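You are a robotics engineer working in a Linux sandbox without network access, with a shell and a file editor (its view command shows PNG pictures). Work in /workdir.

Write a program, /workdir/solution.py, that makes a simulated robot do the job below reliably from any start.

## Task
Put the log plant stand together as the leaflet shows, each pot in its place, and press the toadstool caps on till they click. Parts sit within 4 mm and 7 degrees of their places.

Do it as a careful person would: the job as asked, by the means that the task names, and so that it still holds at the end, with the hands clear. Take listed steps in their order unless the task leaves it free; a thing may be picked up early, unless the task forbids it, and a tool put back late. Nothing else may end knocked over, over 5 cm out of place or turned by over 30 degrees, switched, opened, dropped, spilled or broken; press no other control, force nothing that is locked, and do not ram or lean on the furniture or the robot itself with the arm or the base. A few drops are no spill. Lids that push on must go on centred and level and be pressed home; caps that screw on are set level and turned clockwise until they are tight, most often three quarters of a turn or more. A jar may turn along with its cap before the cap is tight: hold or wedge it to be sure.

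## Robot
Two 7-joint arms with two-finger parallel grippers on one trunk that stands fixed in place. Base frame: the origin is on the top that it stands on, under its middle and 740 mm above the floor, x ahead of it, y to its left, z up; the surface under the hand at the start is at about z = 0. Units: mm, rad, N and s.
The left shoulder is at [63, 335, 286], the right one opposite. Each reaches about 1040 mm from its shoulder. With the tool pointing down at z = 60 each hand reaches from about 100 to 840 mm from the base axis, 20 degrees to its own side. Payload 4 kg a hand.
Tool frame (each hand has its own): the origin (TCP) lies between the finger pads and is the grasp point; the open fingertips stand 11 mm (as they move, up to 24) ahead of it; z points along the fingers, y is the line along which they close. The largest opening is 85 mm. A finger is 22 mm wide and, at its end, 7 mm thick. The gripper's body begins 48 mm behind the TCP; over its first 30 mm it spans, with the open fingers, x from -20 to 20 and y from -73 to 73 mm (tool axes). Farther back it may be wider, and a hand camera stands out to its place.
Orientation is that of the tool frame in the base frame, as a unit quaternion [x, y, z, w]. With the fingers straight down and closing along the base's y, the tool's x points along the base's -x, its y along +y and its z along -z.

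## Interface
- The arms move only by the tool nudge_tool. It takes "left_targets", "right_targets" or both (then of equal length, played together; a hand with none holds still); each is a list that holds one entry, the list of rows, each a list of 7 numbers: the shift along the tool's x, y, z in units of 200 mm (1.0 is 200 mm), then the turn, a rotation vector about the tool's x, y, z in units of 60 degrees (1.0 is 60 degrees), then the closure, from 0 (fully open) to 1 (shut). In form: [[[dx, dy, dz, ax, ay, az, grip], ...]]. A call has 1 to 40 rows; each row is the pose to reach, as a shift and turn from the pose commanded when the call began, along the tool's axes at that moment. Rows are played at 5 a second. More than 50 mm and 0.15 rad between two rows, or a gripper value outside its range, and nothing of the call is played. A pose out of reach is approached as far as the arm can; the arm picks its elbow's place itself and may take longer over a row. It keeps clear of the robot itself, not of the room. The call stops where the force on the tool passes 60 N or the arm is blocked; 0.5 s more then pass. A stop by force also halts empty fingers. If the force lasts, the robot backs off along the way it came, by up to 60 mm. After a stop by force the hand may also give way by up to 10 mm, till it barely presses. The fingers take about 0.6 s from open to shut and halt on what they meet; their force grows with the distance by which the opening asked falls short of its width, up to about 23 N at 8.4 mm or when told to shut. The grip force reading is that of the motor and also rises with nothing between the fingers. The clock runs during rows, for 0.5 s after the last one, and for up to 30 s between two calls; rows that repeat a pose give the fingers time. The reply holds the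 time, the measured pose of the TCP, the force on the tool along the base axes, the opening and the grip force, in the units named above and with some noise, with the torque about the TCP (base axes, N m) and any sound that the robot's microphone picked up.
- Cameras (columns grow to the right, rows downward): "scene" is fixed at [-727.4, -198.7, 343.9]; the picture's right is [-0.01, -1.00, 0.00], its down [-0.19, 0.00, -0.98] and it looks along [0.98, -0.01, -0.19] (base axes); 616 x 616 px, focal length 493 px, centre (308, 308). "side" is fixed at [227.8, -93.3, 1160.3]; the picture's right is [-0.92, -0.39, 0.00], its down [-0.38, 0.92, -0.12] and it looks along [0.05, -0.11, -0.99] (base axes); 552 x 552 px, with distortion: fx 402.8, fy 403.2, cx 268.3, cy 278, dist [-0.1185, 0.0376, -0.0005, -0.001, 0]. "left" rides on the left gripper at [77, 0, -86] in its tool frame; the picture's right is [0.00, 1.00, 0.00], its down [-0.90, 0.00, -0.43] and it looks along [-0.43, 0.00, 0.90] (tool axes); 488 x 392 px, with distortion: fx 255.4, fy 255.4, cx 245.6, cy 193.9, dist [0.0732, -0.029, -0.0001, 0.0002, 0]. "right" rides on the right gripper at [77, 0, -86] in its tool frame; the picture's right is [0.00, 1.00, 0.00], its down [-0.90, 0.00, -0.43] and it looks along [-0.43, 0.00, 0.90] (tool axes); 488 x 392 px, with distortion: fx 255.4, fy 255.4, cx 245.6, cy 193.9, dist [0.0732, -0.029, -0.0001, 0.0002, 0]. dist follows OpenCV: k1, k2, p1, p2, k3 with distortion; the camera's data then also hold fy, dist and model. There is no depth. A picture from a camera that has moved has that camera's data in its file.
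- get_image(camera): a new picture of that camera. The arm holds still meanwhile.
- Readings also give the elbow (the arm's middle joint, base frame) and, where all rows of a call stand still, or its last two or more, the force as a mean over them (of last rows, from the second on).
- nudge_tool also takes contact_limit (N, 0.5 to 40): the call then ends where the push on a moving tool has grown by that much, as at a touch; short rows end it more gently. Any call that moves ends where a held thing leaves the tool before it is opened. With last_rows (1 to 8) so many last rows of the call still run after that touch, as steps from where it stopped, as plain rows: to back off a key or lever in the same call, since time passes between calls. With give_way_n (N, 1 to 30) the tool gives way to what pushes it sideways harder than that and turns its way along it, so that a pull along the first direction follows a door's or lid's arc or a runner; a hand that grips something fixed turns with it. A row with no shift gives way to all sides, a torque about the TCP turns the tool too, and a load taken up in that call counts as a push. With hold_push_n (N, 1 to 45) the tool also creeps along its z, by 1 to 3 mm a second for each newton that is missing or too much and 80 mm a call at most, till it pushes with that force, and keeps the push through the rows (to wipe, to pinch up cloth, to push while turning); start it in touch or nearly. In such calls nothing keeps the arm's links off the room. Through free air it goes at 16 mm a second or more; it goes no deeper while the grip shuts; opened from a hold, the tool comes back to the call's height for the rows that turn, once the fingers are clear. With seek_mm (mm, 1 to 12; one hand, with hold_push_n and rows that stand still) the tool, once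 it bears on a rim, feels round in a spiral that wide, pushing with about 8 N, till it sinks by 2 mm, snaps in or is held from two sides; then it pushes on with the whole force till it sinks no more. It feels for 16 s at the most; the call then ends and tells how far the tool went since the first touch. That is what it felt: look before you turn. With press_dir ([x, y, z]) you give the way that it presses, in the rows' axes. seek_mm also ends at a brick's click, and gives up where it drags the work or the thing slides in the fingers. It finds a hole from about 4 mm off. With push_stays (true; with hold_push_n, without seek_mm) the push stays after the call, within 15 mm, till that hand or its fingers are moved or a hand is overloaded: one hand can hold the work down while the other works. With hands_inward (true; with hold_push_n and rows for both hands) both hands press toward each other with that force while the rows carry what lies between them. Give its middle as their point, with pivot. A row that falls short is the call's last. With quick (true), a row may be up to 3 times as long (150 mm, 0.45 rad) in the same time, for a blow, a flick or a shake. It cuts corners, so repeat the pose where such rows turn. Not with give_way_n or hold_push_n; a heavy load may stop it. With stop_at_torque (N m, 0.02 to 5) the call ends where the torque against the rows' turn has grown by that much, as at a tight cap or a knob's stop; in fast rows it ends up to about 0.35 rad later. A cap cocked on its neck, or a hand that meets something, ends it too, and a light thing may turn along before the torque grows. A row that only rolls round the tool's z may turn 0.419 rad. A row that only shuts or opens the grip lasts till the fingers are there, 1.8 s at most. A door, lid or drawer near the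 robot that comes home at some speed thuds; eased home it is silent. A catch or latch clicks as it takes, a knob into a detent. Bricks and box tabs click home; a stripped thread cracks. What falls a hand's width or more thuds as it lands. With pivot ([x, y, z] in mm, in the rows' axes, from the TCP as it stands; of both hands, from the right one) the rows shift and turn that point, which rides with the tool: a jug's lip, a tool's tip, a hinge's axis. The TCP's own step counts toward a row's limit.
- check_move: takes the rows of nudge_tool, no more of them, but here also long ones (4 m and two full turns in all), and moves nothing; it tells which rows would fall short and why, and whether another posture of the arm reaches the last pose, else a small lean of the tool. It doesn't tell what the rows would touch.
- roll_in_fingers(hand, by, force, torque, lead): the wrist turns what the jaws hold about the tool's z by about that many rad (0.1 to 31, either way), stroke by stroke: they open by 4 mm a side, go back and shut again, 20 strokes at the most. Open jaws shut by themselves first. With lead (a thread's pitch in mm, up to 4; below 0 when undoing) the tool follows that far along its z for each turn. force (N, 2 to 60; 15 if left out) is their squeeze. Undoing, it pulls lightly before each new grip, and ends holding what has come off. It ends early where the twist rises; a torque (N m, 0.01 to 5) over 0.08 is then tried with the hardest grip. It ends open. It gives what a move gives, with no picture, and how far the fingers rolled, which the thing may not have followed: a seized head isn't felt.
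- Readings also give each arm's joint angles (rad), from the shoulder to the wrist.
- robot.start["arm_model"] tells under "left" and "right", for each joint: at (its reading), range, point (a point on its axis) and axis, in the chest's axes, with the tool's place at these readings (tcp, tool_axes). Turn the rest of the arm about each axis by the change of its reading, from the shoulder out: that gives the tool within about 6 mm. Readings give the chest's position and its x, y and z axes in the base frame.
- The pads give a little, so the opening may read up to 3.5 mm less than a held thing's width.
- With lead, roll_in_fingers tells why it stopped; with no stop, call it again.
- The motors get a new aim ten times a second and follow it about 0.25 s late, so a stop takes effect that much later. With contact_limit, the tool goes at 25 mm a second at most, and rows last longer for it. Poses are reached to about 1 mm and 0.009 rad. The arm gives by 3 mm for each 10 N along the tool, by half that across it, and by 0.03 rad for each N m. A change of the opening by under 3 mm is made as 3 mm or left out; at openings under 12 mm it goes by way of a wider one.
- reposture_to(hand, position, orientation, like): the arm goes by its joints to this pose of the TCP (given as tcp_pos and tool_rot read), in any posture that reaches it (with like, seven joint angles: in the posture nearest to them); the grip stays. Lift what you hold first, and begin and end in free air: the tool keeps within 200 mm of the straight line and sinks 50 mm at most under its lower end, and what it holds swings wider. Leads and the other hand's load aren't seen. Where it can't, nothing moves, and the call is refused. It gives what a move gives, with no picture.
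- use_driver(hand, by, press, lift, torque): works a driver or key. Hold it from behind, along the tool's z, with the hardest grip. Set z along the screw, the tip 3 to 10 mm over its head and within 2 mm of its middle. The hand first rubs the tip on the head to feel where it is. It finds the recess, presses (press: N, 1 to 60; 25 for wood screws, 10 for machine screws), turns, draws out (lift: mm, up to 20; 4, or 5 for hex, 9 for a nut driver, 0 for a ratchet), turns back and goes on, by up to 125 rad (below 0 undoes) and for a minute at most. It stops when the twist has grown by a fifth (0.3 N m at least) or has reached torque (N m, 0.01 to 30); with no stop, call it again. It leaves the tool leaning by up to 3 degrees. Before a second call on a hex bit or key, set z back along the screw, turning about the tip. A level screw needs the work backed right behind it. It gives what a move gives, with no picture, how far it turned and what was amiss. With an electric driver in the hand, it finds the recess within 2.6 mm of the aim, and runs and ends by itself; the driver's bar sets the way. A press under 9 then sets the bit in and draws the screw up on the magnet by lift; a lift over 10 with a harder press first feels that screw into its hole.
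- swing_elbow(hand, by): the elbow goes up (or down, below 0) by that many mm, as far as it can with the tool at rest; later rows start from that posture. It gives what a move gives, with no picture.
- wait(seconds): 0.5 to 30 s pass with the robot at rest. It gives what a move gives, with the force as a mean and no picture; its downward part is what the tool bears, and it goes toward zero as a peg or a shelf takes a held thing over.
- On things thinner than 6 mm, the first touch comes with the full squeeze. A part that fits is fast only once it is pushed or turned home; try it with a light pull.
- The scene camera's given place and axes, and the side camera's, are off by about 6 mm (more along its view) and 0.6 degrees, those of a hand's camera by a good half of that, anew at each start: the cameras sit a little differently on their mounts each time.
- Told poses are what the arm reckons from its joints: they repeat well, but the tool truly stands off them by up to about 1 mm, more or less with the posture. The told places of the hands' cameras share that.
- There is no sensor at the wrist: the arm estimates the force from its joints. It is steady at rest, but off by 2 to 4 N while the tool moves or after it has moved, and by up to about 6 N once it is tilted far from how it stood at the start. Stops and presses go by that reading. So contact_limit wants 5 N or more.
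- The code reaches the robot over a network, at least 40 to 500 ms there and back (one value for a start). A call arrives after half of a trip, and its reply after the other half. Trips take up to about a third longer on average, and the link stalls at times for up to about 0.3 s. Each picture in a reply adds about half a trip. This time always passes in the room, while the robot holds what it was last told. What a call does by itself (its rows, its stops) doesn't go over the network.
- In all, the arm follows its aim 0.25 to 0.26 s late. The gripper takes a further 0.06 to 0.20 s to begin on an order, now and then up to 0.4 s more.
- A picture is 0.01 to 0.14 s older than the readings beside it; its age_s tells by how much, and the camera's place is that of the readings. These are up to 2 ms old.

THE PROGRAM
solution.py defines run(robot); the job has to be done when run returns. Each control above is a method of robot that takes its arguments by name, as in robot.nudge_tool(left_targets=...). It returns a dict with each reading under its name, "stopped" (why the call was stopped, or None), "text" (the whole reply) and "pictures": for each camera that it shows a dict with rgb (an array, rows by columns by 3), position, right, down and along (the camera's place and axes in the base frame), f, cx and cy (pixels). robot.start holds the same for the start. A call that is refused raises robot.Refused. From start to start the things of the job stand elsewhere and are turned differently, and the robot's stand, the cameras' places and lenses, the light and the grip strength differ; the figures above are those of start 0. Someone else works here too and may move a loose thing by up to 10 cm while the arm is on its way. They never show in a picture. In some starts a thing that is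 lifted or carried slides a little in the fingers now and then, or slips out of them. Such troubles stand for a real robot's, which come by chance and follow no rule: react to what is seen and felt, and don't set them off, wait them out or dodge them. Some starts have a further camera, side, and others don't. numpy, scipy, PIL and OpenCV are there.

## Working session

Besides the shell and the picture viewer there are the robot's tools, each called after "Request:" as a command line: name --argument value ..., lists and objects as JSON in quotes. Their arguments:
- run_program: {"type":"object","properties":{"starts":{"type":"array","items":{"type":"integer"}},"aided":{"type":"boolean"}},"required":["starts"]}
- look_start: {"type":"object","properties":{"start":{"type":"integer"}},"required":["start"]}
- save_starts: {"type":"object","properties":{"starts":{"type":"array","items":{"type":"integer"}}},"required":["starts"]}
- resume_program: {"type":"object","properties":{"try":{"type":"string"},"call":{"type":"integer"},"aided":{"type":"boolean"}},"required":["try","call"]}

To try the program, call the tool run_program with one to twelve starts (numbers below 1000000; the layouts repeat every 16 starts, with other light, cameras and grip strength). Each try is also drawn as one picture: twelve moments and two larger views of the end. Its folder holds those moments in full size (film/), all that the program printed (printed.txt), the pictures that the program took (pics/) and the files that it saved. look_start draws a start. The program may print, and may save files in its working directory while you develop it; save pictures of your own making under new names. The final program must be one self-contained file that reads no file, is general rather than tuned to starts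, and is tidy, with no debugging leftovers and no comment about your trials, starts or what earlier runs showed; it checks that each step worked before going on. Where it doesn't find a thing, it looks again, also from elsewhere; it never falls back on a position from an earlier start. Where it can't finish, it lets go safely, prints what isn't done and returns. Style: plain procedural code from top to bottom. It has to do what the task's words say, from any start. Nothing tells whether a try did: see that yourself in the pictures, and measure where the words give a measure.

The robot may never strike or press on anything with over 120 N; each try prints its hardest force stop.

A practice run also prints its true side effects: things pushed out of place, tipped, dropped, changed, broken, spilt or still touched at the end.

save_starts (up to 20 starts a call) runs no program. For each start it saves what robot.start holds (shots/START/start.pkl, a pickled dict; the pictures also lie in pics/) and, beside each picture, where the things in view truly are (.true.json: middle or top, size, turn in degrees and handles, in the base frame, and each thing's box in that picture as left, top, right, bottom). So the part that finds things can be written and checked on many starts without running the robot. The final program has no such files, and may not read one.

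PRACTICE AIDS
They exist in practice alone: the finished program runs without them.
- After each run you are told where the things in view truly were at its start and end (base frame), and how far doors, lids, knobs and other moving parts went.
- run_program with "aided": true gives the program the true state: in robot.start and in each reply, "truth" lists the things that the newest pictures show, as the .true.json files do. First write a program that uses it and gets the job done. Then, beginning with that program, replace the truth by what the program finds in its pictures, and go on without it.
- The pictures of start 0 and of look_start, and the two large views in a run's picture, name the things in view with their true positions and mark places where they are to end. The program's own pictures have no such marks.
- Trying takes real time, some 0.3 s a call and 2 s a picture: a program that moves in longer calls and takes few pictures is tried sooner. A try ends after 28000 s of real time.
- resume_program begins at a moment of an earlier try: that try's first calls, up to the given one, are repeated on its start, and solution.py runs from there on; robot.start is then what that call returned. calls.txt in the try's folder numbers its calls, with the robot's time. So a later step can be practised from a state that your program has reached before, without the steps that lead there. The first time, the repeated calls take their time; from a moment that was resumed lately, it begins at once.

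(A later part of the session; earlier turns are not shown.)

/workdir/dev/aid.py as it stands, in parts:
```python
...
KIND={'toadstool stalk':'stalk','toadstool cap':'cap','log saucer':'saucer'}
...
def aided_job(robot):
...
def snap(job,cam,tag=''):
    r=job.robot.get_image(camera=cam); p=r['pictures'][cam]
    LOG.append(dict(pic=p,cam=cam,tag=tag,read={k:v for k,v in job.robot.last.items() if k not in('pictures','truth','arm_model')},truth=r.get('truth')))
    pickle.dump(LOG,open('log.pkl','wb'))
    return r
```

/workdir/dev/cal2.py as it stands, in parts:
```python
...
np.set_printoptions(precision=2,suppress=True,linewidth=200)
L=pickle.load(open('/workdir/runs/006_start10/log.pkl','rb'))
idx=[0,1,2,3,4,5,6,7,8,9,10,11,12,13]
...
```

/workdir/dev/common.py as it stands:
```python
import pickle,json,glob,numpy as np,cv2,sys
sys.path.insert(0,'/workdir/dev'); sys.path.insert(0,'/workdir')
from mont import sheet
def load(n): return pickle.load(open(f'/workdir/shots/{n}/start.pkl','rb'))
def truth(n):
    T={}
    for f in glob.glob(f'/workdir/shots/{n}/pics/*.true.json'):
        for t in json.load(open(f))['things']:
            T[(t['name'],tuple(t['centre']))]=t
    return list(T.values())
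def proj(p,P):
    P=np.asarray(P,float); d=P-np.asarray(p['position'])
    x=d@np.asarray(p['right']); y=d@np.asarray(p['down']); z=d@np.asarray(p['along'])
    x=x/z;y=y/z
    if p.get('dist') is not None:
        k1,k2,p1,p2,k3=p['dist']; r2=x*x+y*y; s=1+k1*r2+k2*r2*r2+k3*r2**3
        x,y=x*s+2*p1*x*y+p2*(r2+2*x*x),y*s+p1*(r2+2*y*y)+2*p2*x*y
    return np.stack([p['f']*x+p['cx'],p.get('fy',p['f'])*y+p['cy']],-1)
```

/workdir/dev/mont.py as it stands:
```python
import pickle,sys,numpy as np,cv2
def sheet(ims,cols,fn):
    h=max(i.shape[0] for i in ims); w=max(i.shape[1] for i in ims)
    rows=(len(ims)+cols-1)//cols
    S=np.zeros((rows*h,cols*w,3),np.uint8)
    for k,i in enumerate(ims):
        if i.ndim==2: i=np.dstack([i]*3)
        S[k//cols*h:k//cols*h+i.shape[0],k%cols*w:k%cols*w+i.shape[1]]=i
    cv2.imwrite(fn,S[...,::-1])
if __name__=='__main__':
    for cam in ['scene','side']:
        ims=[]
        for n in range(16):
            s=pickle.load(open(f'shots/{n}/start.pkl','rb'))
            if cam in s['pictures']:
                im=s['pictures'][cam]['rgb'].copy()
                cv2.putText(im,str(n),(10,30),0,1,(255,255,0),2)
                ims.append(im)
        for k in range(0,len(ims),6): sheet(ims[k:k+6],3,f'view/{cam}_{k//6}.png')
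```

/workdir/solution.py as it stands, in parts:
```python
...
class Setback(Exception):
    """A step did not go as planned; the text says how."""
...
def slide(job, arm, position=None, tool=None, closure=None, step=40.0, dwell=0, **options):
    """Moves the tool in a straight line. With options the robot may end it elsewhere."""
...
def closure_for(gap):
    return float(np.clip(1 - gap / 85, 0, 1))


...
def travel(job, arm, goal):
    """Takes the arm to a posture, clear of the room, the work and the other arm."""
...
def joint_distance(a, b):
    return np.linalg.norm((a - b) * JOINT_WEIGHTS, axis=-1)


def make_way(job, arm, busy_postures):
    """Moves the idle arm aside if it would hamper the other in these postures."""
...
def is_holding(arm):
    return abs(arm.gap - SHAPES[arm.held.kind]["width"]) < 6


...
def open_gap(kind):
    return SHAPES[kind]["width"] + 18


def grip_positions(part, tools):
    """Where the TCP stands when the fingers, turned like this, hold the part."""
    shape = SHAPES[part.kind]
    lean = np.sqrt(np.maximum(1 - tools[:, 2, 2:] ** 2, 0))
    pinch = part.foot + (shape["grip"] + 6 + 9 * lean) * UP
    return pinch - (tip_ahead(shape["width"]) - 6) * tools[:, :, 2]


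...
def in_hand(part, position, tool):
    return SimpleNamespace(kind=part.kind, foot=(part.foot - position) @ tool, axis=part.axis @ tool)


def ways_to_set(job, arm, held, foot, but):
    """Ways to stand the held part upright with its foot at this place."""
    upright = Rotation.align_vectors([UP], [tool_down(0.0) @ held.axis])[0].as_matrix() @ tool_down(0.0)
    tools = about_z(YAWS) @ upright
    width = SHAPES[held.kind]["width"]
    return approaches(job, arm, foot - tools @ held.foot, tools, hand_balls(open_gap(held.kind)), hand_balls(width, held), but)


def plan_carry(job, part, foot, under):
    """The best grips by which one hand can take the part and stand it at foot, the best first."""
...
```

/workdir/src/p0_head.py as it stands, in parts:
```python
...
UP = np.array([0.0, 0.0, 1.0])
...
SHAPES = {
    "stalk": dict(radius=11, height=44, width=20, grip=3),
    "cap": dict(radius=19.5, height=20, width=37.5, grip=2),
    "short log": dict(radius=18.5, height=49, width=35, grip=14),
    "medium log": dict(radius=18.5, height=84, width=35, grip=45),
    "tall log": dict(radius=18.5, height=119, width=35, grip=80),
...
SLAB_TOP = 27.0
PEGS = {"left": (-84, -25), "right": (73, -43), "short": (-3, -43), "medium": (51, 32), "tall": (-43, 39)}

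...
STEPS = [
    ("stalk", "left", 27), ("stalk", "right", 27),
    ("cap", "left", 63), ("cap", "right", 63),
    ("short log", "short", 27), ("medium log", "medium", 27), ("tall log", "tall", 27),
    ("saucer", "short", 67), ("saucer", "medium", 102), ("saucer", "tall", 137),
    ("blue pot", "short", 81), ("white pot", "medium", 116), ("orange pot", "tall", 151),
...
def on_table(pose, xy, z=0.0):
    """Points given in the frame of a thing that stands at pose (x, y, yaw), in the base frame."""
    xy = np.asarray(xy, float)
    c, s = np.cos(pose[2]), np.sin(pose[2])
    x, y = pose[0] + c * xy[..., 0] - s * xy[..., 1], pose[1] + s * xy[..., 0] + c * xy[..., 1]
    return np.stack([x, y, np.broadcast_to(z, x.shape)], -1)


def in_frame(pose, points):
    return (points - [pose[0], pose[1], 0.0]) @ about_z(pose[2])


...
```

```bash
cd /workdir && python3 - <<'E'
import re
s=open('src/p0_head.py').read()
s=s.replace('PEGS = {"left": (-84, -25), "right": (73, -43), "short": (-3, -43), "medium": (51, 32), "tall": (-43, 39)}','PEGS = {"left": (-86, -26), "right": (70, -45), "short": (-5, -45), "medium": (48, 30), "tall": (-45, 38)}')
s=s.replace('height=44, width=20','height=44, width=21').replace('width=37.5, grip=2','width=37.5, grip=1')
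open('src/p0_head.py','w').write(s)
E
cat > dev/e6.py <<'E'
def refresh(job,cam,tag):
    r=snap(job,cam,tag)
    for t in r['truth']:
        k=KIND.get(t['name'],t['name']); c=np.array(t['centre'])
        if 'slab' in k: job.slab=np.array([c[0],c[1],np.radians(t['yaw'])])
        elif k in SHAPES:
            p=min([p for p in job.parts if p.kind==k],key=lambda p:np.linalg.norm(p.foot[:2]-c[:2]) if p.foot is not None else 30)
            if p.foot is not None and p.place is None and t['foot_top_z'][0]<2 and np.linalg.norm(p.foot[:2]-c[:2])>1: print('MOVED',k,p.foot,c); p.foot=np.array([c[0],c[1],0])
    return r['truth']
def things(job,kind):
    out={}
    for cam in ['scene','left','right']+(['side'] if 'side' in job.robot.start['pictures'] else []):
        for t in snap(job,cam,'after drop')['truth']:
            if KIND.get(t['name'],t['name'])==kind: out[tuple(t['centre'])]=t
    return list(out.values())
def one(job,kind,peg,z):
        under=[p for p in job.parts if p.place==peg]+[job.slab]
        best=None
        for part in [p for p in job.parts if p.kind==kind and p.place is None and p.foot is not None and not getattr(p,'bad',0)]:
            pl=plan_carry(job,part,on_table(job.slab,PEGS[peg],z),under)
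            if pl and (best is None or pl[0].cost<best[0].cost): best=(pl[0],part)
        if best is None: return False
        plan,part=best; arm=plan.arm
        print('STEP',kind,peg,arm.hand,np.degrees(plan.tilt).round(),plan.cost.round(1))
        make_way(job,arm,[plan.top,plan.bottom]); travel(job,arm,plan.top)
        slide(job,arm,closure=closure_for(open_gap(kind)))
        refresh(job,arm.hand,kind+' hover')
        pos=grip_positions(part,plan.tool[None])[0]
        slide(job,arm,pos+plan.lift*UP); slide(job,arm,pos+15*UP); slide(job,arm,pos,step=10)
        refresh(job,arm.hand,kind+' open')
        if np.linalg.norm(grip_positions(part,plan.tool[None])[0]-pos)>2:
            slide(job,arm,pos+plan.lift*UP); return one(job,kind,peg,z)
        slide(job,arm,closure=1)
        print('GAP',kind,arm.gap)
        arm.held=in_hand(part,arm.position,arm.rot); part.foot=None
        try:
            r=slide(job,arm,pos+plan.lift*UP)
            if r['stopped']: raise Setback(r['stopped'])
            dest=on_table(job.slab,PEGS[peg],z)
            put=ways_to_set(job,arm,arm.held,dest,under); i=np.argmin(put.cost+joint_distance(put.tops,arm.q))
            make_way(job,arm,[put.tops[i],put.bottoms[i]]); travel(job,arm,put.tops[i])
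            T=refresh(job,arm.hand,kind+' held')
            if not is_holding(arm): raise Setback('empty')
            for t in T:
                if KIND.get(t['name'],t['name'])==kind and t['foot_top_z'][0]>z+40 and np.linalg.norm(t['centre']-arm.position)<110:
                    d=(np.array(t['centre'])-arm.position)@arm.rot-(arm.held.foot+arm.held.axis*SHAPES[kind]['height']/2)
                    print('INHAND',kind,d.round(1),t['tilt'])
                    if np.linalg.norm(d)>2: arm.held.foot=arm.held.foot+d
            tool=put.tools[i]; pos=on_table(job.slab,PEGS[peg],z)-tool@arm.held.foot
            depth={'stalk':16,'cap':8,'saucer':9}.get(kind,16 if 'log' in kind else 8)
            r=slide(job,arm,pos+(depth+6)*UP,tool)
            if r['stopped']: raise Setback(r['stopped'])
        except Setback as e:
            print('DROP',kind,e,arm.position)
            arm.held=None; job.robot.wait(seconds=3); slide(job,arm,arm.aim+40*UP,closure=0)
            part.bad=1
            for t in things(job,kind):
                if all(p.foot is None or np.linalg.norm(p.foot[:2]-t['centre'][:2])>5 for p in job.parts if p.kind==kind):
                    print('DROP landed',t,in_frame(job.slab,np.array(t['centre'])).round())
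                    part.foot=np.array([*t['centre'][:2],t['foot_top_z'][0]])
                    if t['tilt']<5: part.bad=0
            return one(job,kind,peg,z)
        refresh(job,arm.hand,kind+' over')
        slide(job,arm,pos-6*UP,step=4,contact_limit=6)
        print('TOUCH',kind,(arm.position-pos).round(1))
        dirn=(-UP@arm.aim_rot).tolist()
        if (arm.position-pos)[2]>3 or kind=='cap':
            r=slide(job,arm,dwell=10,hold_push_n=20 if kind=='cap' else 10,seek_mm=4,press_dir=dirn)
            print('SEEK',(arm.position-pos).round(1),[l for l in r['text'].split('\n') if not l.startswith(('time_s','left_','right_','chest'))])
        refresh(job,arm.hand,kind+' seated')
        slide(job,arm,closure=closure_for(open_gap(kind)),dwell=2)
        arm.held=None; part.foot=on_table(job.slab,PEGS[peg],z); part.place=peg
        slide(job,arm,pos+put.lifts[i]*UP,tool)
        T=refresh(job,arm.hand,kind+' after')
        print('RESULT',kind,peg,[(in_frame(job.slab,np.array(t['centre'])).round(1),t['tilt'],t['foot_top_z']) for t in T if KIND.get(t['name'],t['name'])==kind and np.linalg.norm(t['centre'][:2]-part.foot[:2])<30])
        return True
def run(robot):
    job=aided_job(robot); failed=set()
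    for n,(kind,peg,z) in enumerate(STEPS):
        if peg in failed: continue
        try:
            if not one(job,kind,peg,z): failed.add(peg); print('FAILED',kind,peg)
        except Setback as e: print('FAILED',kind,peg,e); failed.add(peg)
    print('\n'*3000)
E
cat src/p*.py dev/aid.py dev/e6.py > solution.py
```

```text
(no output)
```

Request:
run_program --starts '[2,3,4]' --aided true

```text
start 2: the program ran to its end; ended at 239 s after 176 calls; force stops 0; side effects: none; picture: runs/008_start2/film.png
truly, at the start (base frame, mm): trunk slab middle [299.0, -151.0, 22.0], turned -42.0 degrees; tall log middle [180.0, 169.0, 60.0], turned 109.0 degrees; log saucer middle [299.0, -392.0, 11.0], turned -98.0 degrees; orange pot middle [614.0, -148.0, 25.0], turned 164.0 degrees; medium log middle [78.0, 203.0, 42.0], turned -113.0 degrees; log saucer middle [479.0, -237.0, 11.0], turned -132.0 degrees; white pot middle [725.0, -217.0, 25.0], turned -168.0 degrees; short log middle [55.0, 74.0, 25.0], turned -157.0 degrees; log saucer middle [461.0, -389.0, 11.0], turned -99.0 degrees; blue pot middle [609.0, -368.0, 25.0], turned 151.0 degrees; toadstool stalk middle [183.0, 40.0, 22.0], turned -47.0 degrees; toadstool stalk middle [451.0, -70.0, 22.0], turned -138.0 degrees; toadstool cap middle [221.0, -315.0, 10.0], turned -88.0 degrees; toadstool cap middle [116.0, -188.0, 10.0], turned 138.0 degrees; plant stand leaflet middle [472.0, 123.0, 133.0], turned -44.0 degrees
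truly, at the end (base frame, mm): trunk slab middle [299.0, -151.0, 22.0], turned -42.0 degrees; tall log middle [291.0, -93.0, 87.0], turned 79.0 degrees; log saucer middle [299.0, -392.0, 11.0], turned -98.0 degrees; orange pot middle [614.0, -148.0, 25.0], turned 164.0 degrees; medium log middle [355.0, -161.0, 69.0], turned 78.0 degrees; log saucer middle [265.0, -181.0, 78.0], turned -117.0 degrees; white pot middle [725.0, -217.0, 25.0], turned -168.0 degrees; short log middle [266.0, -181.0, 52.0], turned -127.0 degrees; log saucer middle [461.0, -389.0, 11.0], turned -99.0 degrees; blue pot middle [609.0, -368.0, 25.0], turned 151.0 degrees; toadstool stalk middle [322.0, -231.0, 49.0], turned -45.0 degrees; toadstool stalk middle [217.0, -113.0, 49.0], turned -162.0 degrees; toadstool cap middle [322.0, -231.0, 74.0], turned -93.0 degrees; toadstool cap middle [218.0, -114.0, 74.0], turned 144.0 degrees; plant stand leaflet middle [472.0, 123.0, 133.0], turned -44.0 degrees

start 3: the program ran to its end; ended at 355 s after 291 calls; force stops 0; side effects: none; picture: runs/008_start3/film.png
truly, at the start (base frame, mm): trunk slab middle [276.0, -90.0, 22.0], turned -41.0 degrees; tall log middle [72.0, 143.0, 60.0], turned -151.0 degrees; log saucer middle [391.0, -241.0, 11.0], turned 128.0 degrees; orange pot middle [387.0, 6.0, 25.0], turned 65.0 degrees; medium log middle [-52.0, 200.0, 42.0], turned -9.0 degrees; log saucer middle [162.0, -194.0, 11.0], turned -56.0 degrees; white pot middle [499.0, -160.0, 25.0], turned 85.0 degrees; short log middle [186.0, 67.0, 25.0], turned 102.0 degrees; log saucer middle [605.0, -384.0, 11.0], turned 132.0 degrees; blue pot middle [409.0, -359.0, 25.0], turned -47.0 degrees; toadstool stalk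 middle [516.0, -225.0, 22.0], turned 144.0 degrees; toadstool stalk middle [264.0, 180.0, 22.0], turned 96.0 degrees; toadstool cap middle [219.0, 141.0, 10.0], turned 38.0 degrees; toadstool cap middle [66.0, -91.0, 10.0], turned 28.0 degrees; plant stand leaflet middle [521.0, 82.0, 133.0], turned -46.0 degrees
truly, at the end (base frame, mm): trunk slab middle [277.0, -91.0, 22.0], turned -41.0 degrees; tall log middle [268.0, -33.0, 87.0], turned 165.0 degrees; log saucer middle [244.0, -122.0, 78.0], turned 128.0 degrees; orange pot middle [268.0, -32.0, 176.0], turned 79.0 degrees; medium log middle [334.0, -99.0, 69.0], turned -129.0 degrees; log saucer middle [268.0, -32.0, 148.0], turned -25.0 degrees; white pot middle [333.0, -99.0, 141.0], turned 85.0 degrees; short log middle [245.0, -121.0, 52.0], turned 117.0 degrees; log saucer middle [333.0, -99.0, 113.0], turned -168.0 degrees; blue pot middle [245.0, -123.0, 106.0], turned 14.0 degrees; toadstool stalk middle [195.0, -55.0, 49.0], turned -137.0 degrees; toadstool stalk middle [302.0, -170.0, 49.0], turned -24.0 degrees; toadstool cap middle [196.0, -55.0, 74.0], turned 24.0 degrees; toadstool cap middle [302.0, -170.0, 73.0], turned 62.0 degrees; plant stand leaflet middle [521.0, 82.0, 133.0], turned -46.0 degrees; medium cork ring middle [-120.0, 226.0, 8.0], turned -45.0 degrees

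start 4: the program ran to its end; ended at 452 s after 254 calls; force stops 0; side effects: none; picture: runs/008_start4/film.png
truly, at the start (base frame, mm): trunk slab middle [293.0, -120.0, 22.0], turned -45.0 degrees; tall log middle [128.0, -231.0, 60.0], turned 164.0 degrees; log saucer middle [281.0, -335.0, 11.0], turned 112.0 degrees; orange pot middle [231.0, -255.0, 25.0], turned 69.0 degrees; medium log middle [235.0, 174.0, 42.0], turned -32.0 degrees; log saucer middle [547.0, -425.0, 11.0], turned -139.0 degrees; white pot middle [682.0, -233.0, 25.0], turned 106.0 degrees; short log middle [247.0, 76.0, 25.0], turned -66.0 degrees; log saucer middle [514.0, -201.0, 11.0], turned 158.0 degrees; blue pot middle [613.0, -365.0, 25.0], turned 18.0 degrees; toadstool stalk middle [188.0, 2.0, 22.0], turned -139.0 degrees; toadstool stalk middle [311.0, 45.0, 22.0], turned 101.0 degrees; toadstool cap middle [117.0, 24.0, 10.0], turned -109.0 degrees; toadstool cap middle [353.0, 10.0, 10.0], turned 143.0 degrees; plant stand leaflet middle [505.0, 77.0, 133.0], turned -48.0 degrees
truly, at the end (base frame, mm): trunk slab middle [290.0, -118.0, 22.0], turned -45.0 degrees; tall log middle [285.0, -59.0, 87.0], turned 164.0 degrees; log saucer middle [345.0, -130.0, 113.0], turned 113.0 degrees; orange pot middle [231.0, -255.0, 25.0], turned 69.0 degrees; medium log middle [346.0, -130.0, 69.0], turned -77.0 degrees; log saucer middle [285.0, -59.0, 148.0], turned -64.0 degrees; white pot middle [346.0, -130.0, 141.0], turned 136.0 degrees; short log middle [256.0, -145.0, 52.0], turned -63.0 degrees; log saucer middle [256.0, -145.0, 78.0], turned 142.0 degrees; blue pot middle [254.0, -146.0, 106.0], turned 108.0 degrees; toadstool stalk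 middle [309.0, -198.0, 49.0], turned -126.0 degrees; toadstool stalk middle [212.0, -75.0, 49.0], turned 85.0 degrees; toadstool cap middle [309.0, -198.0, 73.0], turned -34.0 degrees; toadstool cap middle [212.0, -76.0, 74.0], turned 135.0 degrees; plant stand leaflet middle [505.0, 77.0, 133.0], turned -48.0 degrees
```

```bash
cd /workdir && for s in 2 3 4; do echo == $s; grep -E '^(STEP|GAP|INHAND|DROP|TOUCH|SEEK|RESULT|FAILED|MOVED|REFUSED)' runs/008_start$s/printed.txt | cut -c1-420; done
```

```text
== 2
STEP stalk left left 0.0 2.2
GAP stalk 21.3
INHAND stalk [ 0.7 -0.7 -0. ] 1
TOUCH stalk [ 0.1  0.1 -0.1]
RESULT stalk left [(array([-85.6, -26. ,  49. ]), 0, [27.0, 71.0])]
STEP stalk right left 0.0 3.7
GAP stalk 20.9
INHAND stalk [ 0.2  0.5 -1. ] 0
TOUCH stalk [0.9 0.1 9.5]
SEEK [ 0.6  0.7 -0.7] ["left joints allow a turn about the tool's z of: [2.618, -4.538]", 'the left tool went since the first touch: [-0.2, 0.6, -9.7]', 'stopped in row 11 (left hand): it sank and bears again, or is held from two sides; the commanded pose is now the measured one']
RESULT stalk right [(array([ 69.9, -44.7,  49. ]), 0, [27.0, 71.0])]
STEP cap left left -15.0 3.3
GAP cap 38.0
INHAND cap [-0.2 -0.4  0.6] 0
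TOUCH cap [ 0.2 -0.5  1.4]
SEEK [ 0.2 -0.9 -0.2] ["left joints allow a turn about the tool's z of: [5.061, -2.793]", 'the left tool went since the first touch: [-0.2, -0.3, -1.4]']
RESULT cap left [(array([-85.6, -26. ,  74. ]), 0, [64.0, 84.0])]
STEP cap right left -15.0 3.1
GAP cap 38.8
INHAND cap [-0.4 -0.1  0.2] 0
TOUCH cap [ 0.1 -0.1  1.5]
SEEK [ 1.5 -1.6  0.9] ["left joints allow a turn about the tool's z of: [6.109, -1.396]", 'the left tool went since the first touch: [0.8, -1.2, -0.7]']
RESULT cap right [(array([ 70.6, -44.1,  74. ]), 0, [64.0, 84.0])]
STEP short log short right -15.0 6.1
GAP short log 35.3
INHAND short log [-0.5  0.   0.6] 0
TOUCH short log [0.6 0.8 0.1]
RESULT short log short [(array([ -4.4, -44.4,  52. ]), 0, [27.0, 76.0])]
STEP medium log medium right -15.0 4.9
GAP medium log 33.8
INHAND medium log [-0.7 -0.1  0.3] 0
TOUCH medium log [-0.3 -0.   0.5]
RESULT medium log medium [(array([48.3, 30. , 69. ]), 0, [27.0, 111.0])]
STEP tall log tall right 0.0 2.8
GAP tall log 33.8
INHAND tall log [ 0.8 -0.   0.3] 0
TOUCH tall log [ 0.5  0.3 -0.1]
RESULT tall log tall [(array([-44.8,  37.7,  87. ]), 0, [27.0, 146.0])]
STEP saucer short left 0.0 4.2
GAP saucer 57.8
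INHAND saucer [ 0.5 -0.2 -0.3] 0
TOUCH saucer [-0.5 -0.2  0.2]
RESULT saucer short [(array([ -5.2, -45. ,  78. ]), 0, [67.0, 89.0])]
STEP saucer medium right 0.0 3.1
FAILED saucer medium no free way for the right arm
STEP saucer tall right 0.0 3.3
FAILED saucer tall no free way for the right arm
STEP blue pot short right -15.0 4.5
FAILED blue pot short no free way for the right arm
== 3
STEP stalk left right 0.0 4.3
GAP stalk 21.1
INHAND stalk [-0.6  0.9 -0.3] 0
TOUCH stalk [-0.  0.  0.]
RESULT stalk left [(array([-86.1, -24.5,  49. ]), 0, [27.0, 71.0])]
STEP stalk right right -15.0 4.2
GAP stalk 21.6
INHAND stalk [ 1.6  0.6 -0.6] 1
TOUCH stalk [ 0.1 -0.4 10.1]
SEEK [ 1.5 -1.2 -0. ] ["right joints allow a turn about the tool's z of: [5.061, -3.84]", 'the right tool went since the first touch: [1.6, -1.0, -0.2]', 'stopped in row 11 (right hand): it sank and bears again, or is held from two sides; the commanded pose is now the measured one']
RESULT stalk right [(array([ 70.7, -43.2,  49. ]), 0, [27.0, 71.0])]
STEP cap left right 0.0 2.9
GAP cap 37.9
INHAND cap [ 0.1 -0.   0.3] 0
TOUCH cap [0.1 0.1 5.9]
SEEK [1.7 1.6 0.8] ["right joints allow a turn about the tool's z of: [4.014, -4.363]", 'the right tool went since the first touch: [1.2, 1.2, -0.6]']
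RESULT cap left [(array([-84.7, -26. ,  74. ]), 0, [64.0, 84.0])]
STEP cap right left 0.0 3.2
GAP cap 37.9
INHAND cap [ 0.7 -0.2 -0.1] 0
TOUCH cap [ 0.  -0.8  6.9]
SEEK [ 2.1 -0.2 -0.6] ["left joints allow a turn about the tool's z of: [4.189, -3.316]", 'the left tool went since the first touch: [1.1, 0.3, -7.1]', 'heard: snap', 'stopped in row 11 (left hand): it sank and bears again, or is held from two sides; the commanded pose is now the measured one']
RESULT cap right [(array([ 70.7, -43.2,  73. ]), 0, [63.0, 83.0])]
STEP short log short left 0.0 4.0
GAP short log 36.7
INHAND short log [-0.3 -0.2  0.4] 0
TOUCH short log [0.8 0.2 0.2]
RESULT short log short [(array([ -4.5, -43.6,  52. ]), 0, [27.0, 76.0])]
STEP medium log medium right -15.0 5.0
GAP medium log 33.6
INHAND medium log [ 1.3  1.3 -0.4] 0
TOUCH medium log [-0.1 -0.1  0.1]
RESULT medium log medium [(array([48.3, 31.4, 69. ]), 0, [27.0, 111.0])]
STEP tall log tall right 0.0 2.9
GAP tall log 34.1
INHAND tall log [ 1.4 -0.1 -0.2] 0
TOUCH tall log [ 0.3 -0.3 -0.2]
RESULT tall log tall [(array([-44.8,  37.9,  87. ]), 0, [27.0, 146.0])]
STEP saucer short left 0.0 4.1
GAP saucer 57.1
INHAND saucer [ 0.1 -0.5 -0.5] 0
TOUCH saucer [ 0.1  0.1 -0.4]
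RESULT saucer short [(array([ -4.6, -45. ,  78. ]), 0, [67.0, 89.0])]
STEP saucer medium right 0.0 3.5
GAP saucer 58.1
INHAND saucer [ 0.7  0.8 -0.1] 0
TOUCH saucer [0.  0.1 0. ]
RESULT saucer medium [(array([ 47.5,  30.7, 113. ]), 0, [102.0, 124.0])]
STEP saucer tall left 15.0 4.2
MOVED saucer [ 162. -194.    0.] [  91. -160.   11.]
STEP saucer tall left -15.0 3.4
GAP saucer 58.1
INHAND saucer [0.1 0.2 0.3] 0
TOUCH saucer [ 0.1 -0.5 -0.1]
RESULT saucer tall [(array([-45.5,  38.6, 148. ]), 0, [137.0, 159.0])]
STEP blue pot short right 0.0 3.3
GAP blue pot 43.2
INHAND blue pot [-0.1  0.1 -0.3] 0
TOUCH blue pot [ 0.2  0.4 -0.5]
RESULT blue pot short [(array([ -3.2, -45.1, 106. ]), 0, [81.0, 131.0])]
STEP white pot medium right 0.0 2.3
GAP white pot 43.2
INHAND white pot [0.3 0.8 0.2] 0
TOUCH white pot [0.1 0.3 0.1]
RESULT white pot medium [(array([ 47.5,  30.7, 141. ]), 0, [116.0, 166.0])]
STEP orange pot tall right 0.0 2.5
GAP orange pot 43.2
INHAND orange pot [-0.2  0.3 -0.1] 0
TOUCH orange pot [-0.1  0.2 -0.2]
RESULT orange pot tall [(array([-45.5,  38.6, 176. ]), 0, [151.0, 201.0])]
== 4
STEP stalk left left 0.0 2.3
GAP stalk 21.6
INHAND stalk [-0.5  0.  -0.1] 0
TOUCH stalk [-0.2  0.1  9.3]
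SEEK [-2.7  2.4 -0.8] ["left joints allow a turn about the tool's z of: [1.571, -4.014]", 'the left tool went since the first touch: [-2.8, 2.1, -0.5]']
RESULT stalk left [(array([-86.3, -25.5,  49. ]), 0, [27.0, 71.0])]
STEP stalk right left 0.0 3.1
GAP stalk 22.0
INHAND stalk [-0.6  0.  -0.6] 0
TOUCH stalk [ 0.5  0.3 10. ]
SEEK [1.1 1.3 0.1] ["left joints allow a turn about the tool's z of: [1.047, -6.283]", 'the left tool went since the first touch: [0.3, 0.8, -10.3]', 'stopped in row 11 (left hand): it sank and bears again, or is held from two sides; the commanded pose is now the measured one']
RESULT stalk right [(array([ 70. , -43.1,  49. ]), 0, [27.0, 71.0])]
STEP cap left left 0.0 2.2
GAP cap 38.4
INHAND cap [-0.4 -0.8  0.2] 0
TOUCH cap [ 0.4 -0.2  1.2]
SEEK [ 0.6 -0.5 -0.1] ["left joints allow a turn about the tool's z of: [2.618, -4.189]", 'the left tool went since the first touch: [0.2, -0.2, -1.0]']
RESULT cap left [(array([-85.6, -24.7,  74. ]), 0, [64.0, 84.0])]
STEP cap right left 15.0 4.2
GAP cap 38.0
INHAND cap [-0.  -0.5 -0.7] 0
TOUCH cap [ 0.3 -0.2  6.6]
SEEK [ 0.3  1.4 -0.2] ["left joints allow a turn about the tool's z of: [3.142, -4.712]", 'the left tool went since the first touch: [-0.4, 2.2, -6.8]', 'heard: snap', 'stopped in row 11 (left hand): it sank and bears again, or is held from two sides; the commanded pose is now the measured one']
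RESULT cap right [(array([ 70. , -43.1,  73. ]), 0, [63.0, 83.0])]
STEP short log short left 0.0 3.2
GAP short log 36.4
INHAND short log [ 1.  -1.2 -0.7] 0
TOUCH short log [ 0.6  0.8 -0. ]
RESULT short log short [(array([ -4.2, -43.8,  52. ]), 0, [27.0, 76.0])]
STEP medium log medium right 0.0 3.1
GAP medium log 33.6
INHAND medium log [ 0.2 -0.2 -0.1] 0
TOUCH medium log [ 0.8  0.5 -0.1]
RESULT medium log medium [(array([48.8, 30.4, 69. ]), 0, [27.0, 111.0])]
STEP tall log tall left -30.0 4.9
GAP tall log 33.6
INHAND tall log [-0.1  0.1  0. ] 0
TOUCH tall log [0.2 0.4 0. ]
RESULT tall log tall [(array([-45.3,  38.2,  87. ]), 0, [27.0, 146.0])]
STEP saucer short left 0.0 4.1
GAP saucer 58.0
INHAND saucer [-0.1  0.5  0.1] 0
TOUCH saucer [0.8 0.3 7. ]
SEEK [-0.1  2.6  0.1] ["left joints allow a turn about the tool's z of: [5.411, -2.269]", 'the left tool went since the first touch: [-1.4, 2.2, 0.2]']
RESULT saucer short [(array([ -4.9, -43.1,  78. ]), 0, [67.0, 89.0])]
STEP saucer medium left 0.0 3.2
GAP saucer 57.2
INHAND saucer [ 0.1 -0.5  0.3] 0
TOUCH saucer [ 0.1  0.2 -0.1]
RESULT saucer medium [(array([ 47.4,  30.4, 113. ]), 0, [102.0, 124.0])]
STEP saucer tall right 0.0 3.4
GAP saucer 57.6
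INHAND saucer [ 0.7 -2.1  0.4] 0
TOUCH saucer [ 0.9  0.4 -0.1]
RESULT saucer tall [(array([-45.3,  38.2, 148. ]), 0, [137.0, 159.0])]
STEP blue pot short right 0.0 4.3
GAP blue pot 43.6
INHAND blue pot [-0.7  0.2 -0.4] 0
TOUCH blue pot [-0.   0.3  0. ]
RESULT blue pot short [(array([ -5.7, -45.3, 106. ]), 0, [81.0, 131.0])]
STEP white pot medium right 0.0 3.3
GAP white pot 43.2
INHAND white pot [ 0.2 -0.4 -0. ] 0
TOUCH white pot [0.3 0.  0.2]
RESULT white pot medium [(array([ 48.1,  31.1, 141. ]), 0, [116.0, 166.0])]
STEP orange pot tall left 0.0 3.4
FAILED orange pot tall no free way for the left arm
```

View /workdir/runs/008_start3/film.png

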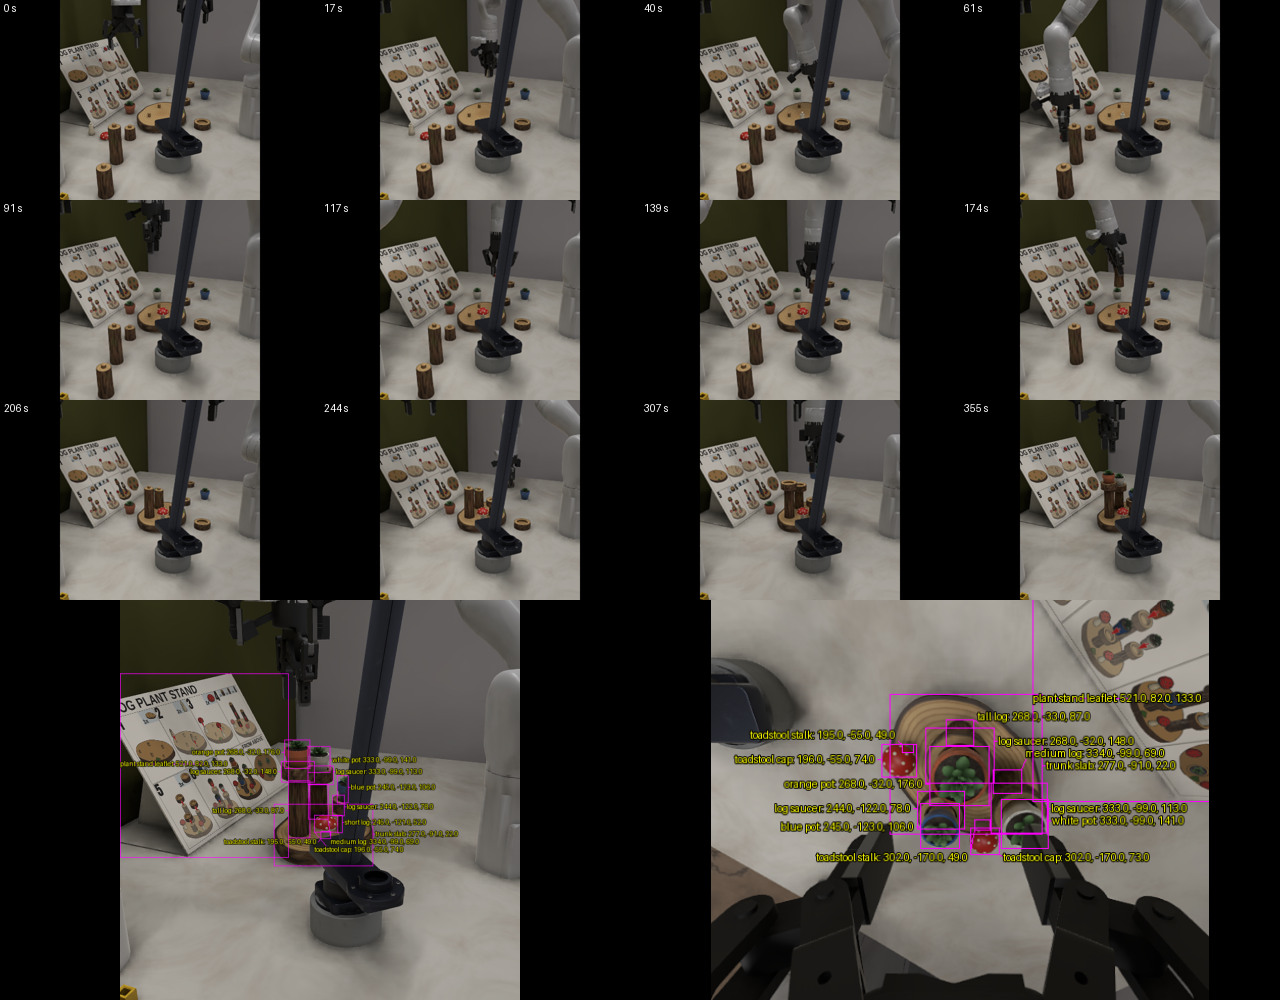

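```bash
cd /workdir && grep -v '^$' runs/008_start2/printed.txt | tail -22 | cut -c1-200; grep -v '^$' runs/008_start4/printed.txt | tail -12 | cut -c1-200; grep -B3 -A3 snap runs/008_start3/printed.txt | cut -c1-250
```

```text
  159 nudge l 223.3 [479.1, -237.2, 112.6] F [-0.4, 2.0, 0.9] T [-0.09, -0.08, 0.15] gap 75.6 0.1   
  161 nudge l 224.1 [479.2, -237.2, 112.7] F [-0.5, 2.1, 0.9] T [-0.11, -0.11, 0.15] gap 75.6 0.0   
  162 nudge l 225.1 [479.5, -237.3, 38.7] F [-0.7, 0.5, -0.2] T [-0.06, -0.16, 0.15] gap 75.6 0.0   
  163 nudge l 226.0 [479.1, -236.7, 22.3] F [-1.4, 1.1, 1.3] T [-0.19, -0.11, -0.01] gap 75.6 0.0   
  165 nudge l 227.8 [479.1, -236.8, 23.1] F [-1.6, -0.1, -0.1] T [0.03, -0.22, -0.05] gap 57.8 32.0   
GAP saucer 57.8
  166 nudge l 228.9 [478.4, -236.7, 112.5] F [1.0, 0.8, -1.4] T [-0.19, 0.04, 0.11] gap 57.8 31.9   
  167 repos l 230.8 [376.6, -230.3, 153.5] F [-0.1, 0.9, -1.0] T [-0.14, 0.0, -0.07] gap 57.8 31.2 0.04  
  168 repos l 232.7 [264.6, -181.1, 180.8] F [1.2, 1.1, -1.1] T [-0.15, -0.02, 0.11] gap 57.8 31.5 0.01  
INHAND saucer [ 0.5 -0.2 -0.3] 0
  170 nudge l 233.7 [264.7, -181.4, 105.2] F [-0.4, 1.3, 0.3] T [-0.21, 0.0, -0.04] gap 57.8 31.7   
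  172 nudge l 235.7 [264.7, -181.1, 90.3] F [-0.2, 1.9, 1.7] T [-0.29, -0.04, 0.16] gap 57.8 31.8  {'contact_limit': 6} ["stopped in row 6 (left hand): the force on the tool changed by as much as was 
TOUCH saucer [-0.5 -0.2  0.2]
  174 nudge l 237.3 [264.7, -181.1, 90.3] F [-0.4, 1.7, 1.2] T [-0.31, -0.07, 0.17] gap 74.9 0.0   
  175 nudge l 238.6 [265.6, -180.8, 180.1] F [-0.4, 1.6, -1.0] T [-0.33, -0.11, 0.13] gap 74.9 0.1   
RESULT saucer short [(array([ -5.2, -45. ,  78. ]), 0, [67.0, 89.0])]
STEP saucer medium right 0.0 3.1
FAILED saucer medium no free way for the right arm
STEP saucer tall right 0.0 3.3
FAILED saucer tall no free way for the right arm
STEP blue pot short right -15.0 4.5
FAILED blue pot short no free way for the right arm
  244 repos r 438.0 [524.3, -131.2, 219.1] F [-0.1, 1.8, 0.6] T [-0.37, -0.06, -0.05] gap 43.2 28.7 0.01  
  245 repos r 440.3 [344.6, -131.2, 250.6] F [-1.1, 0.1, -0.6] T [0.05, -0.17, 0.04] gap 43.2 28.9 0.07  
INHAND white pot [ 0.2 -0.4 -0. ] 0
  247 nudge r 442.4 [344.6, -130.2, 174.5] F [-1.7, -0.4, 0.0] T [0.07, -0.3, 0.03] gap 43.2 28.1   
  249 nudge r 445.2 [345.4, -130.6, 160.8] F [-2.0, 0.4, 1.8] T [-0.06, -0.32, 0.08] gap 43.2 28.1  {'contact_limit': 6} ["stopped in row 5 (right hand): the force on the tool changed by as much as wa
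TOUCH white pot [0.3 0.  0.2]
  251 nudge r 447.7 [345.4, -130.7, 160.8] F [-1.6, 0.2, 1.1] T [-0.07, -0.3, 0.08] gap 62.0 0.1   
  252 nudge r 449.2 [344.8, -131.2, 251.0] F [-1.8, 0.0, -0.3] T [-0.04, -0.12, -0.07] gap 62.0 0.1   
RESULT white pot medium [(array([ 48.1,  31.1, 141. ]), 0, [116.0, 166.0])]
STEP orange pot tall left 0.0 3.4
  254 repos r 451.5 [345.3, -130.9, 251.5] F [-2.0, 1.0, 0.8] T [-0.24, -0.12, -0.08] gap 62.0 0.0 0.07  
FAILED orange pot tall no free way for the left arm
  83 nudge l 117.7 [299.8, -170.4, 102.0] F [0.6, -0.2, 0.2] T [-0.18, 0.02, -0.14] gap 37.9 30.9   
  85 nudge l 119.2 [300.3, -171.6, 94.4] F [0.7, -0.6, 0.1] T [-0.05, 0.02, -0.08] gap 37.7 30.8  {'contact_limit': 6} ["stopped in row 4 (left hand): the force on the tool changed by as much as was asked; the commanded pose now lies on the row's lin
TOUCH cap [ 0.  -0.8  6.9]
  86 nudge l 122.7 [302.4, -171.0, 86.9] F [-0.5, -1.8, 1.8] T [0.27, -0.1, -0.17] gap 37.7 30.6  {'hold_push_n': 20, 'seek_mm': 4, 'press_dir': [-0.001531281828822282, -0.0036942673885947486, 0.9999920037502411]} ['the left tool went since the first
SEEK [ 2.1 -0.2 -0.6] ["left joints allow a turn about the tool's z of: [4.189, -3.316]", 'the left tool went since the first touch: [1.1, 0.3, -7.1]', 'heard: snap', 'stopped in row 11 (left hand): it sank and bears again, or is held from two sides;
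  88 nudge l 124.4 [302.3, -171.1, 86.8] F [-0.5, -2.0, 0.5] T [0.21, -0.1, -0.17] gap 55.7 0.1   
  89 nudge l 125.5 [300.0, -170.9, 177.5] F [0.1, -0.2, -1.0] T [-0.15, 0.03, -0.06] gap 55.7 0.0   
RESULT cap right [(array([ 70.7, -43.2,  73. ]), 0, [63.0, 83.0])]
```

```bash
cd /workdir
cat > dev/v1.py <<'E'
import sys; sys.path.insert(0,'/workdir/dev')
from common import *
L=pickle.load(open(sys.argv[1]+'/log.pkl','rb'))
idx=eval(sys.argv[2])
ims=[]
for i in idx:
    im=L[i]['pic']['rgb'].copy(); cv2.putText(im,f"{i} {L[i]['cam']} {L[i]['tag']}",(5,18),0,0.6,(255,255,0),2); ims.append(im)
sheet(ims,int(sys.argv[3]) if len(sys.argv)>3 else 4,'/workdir/view/v.png')
print(len(L))
E
python3 dev/v1.py runs/008_start3 "[0,1,3,5,12,13,15,17,24,25,27,29]"
```

```text
80
```

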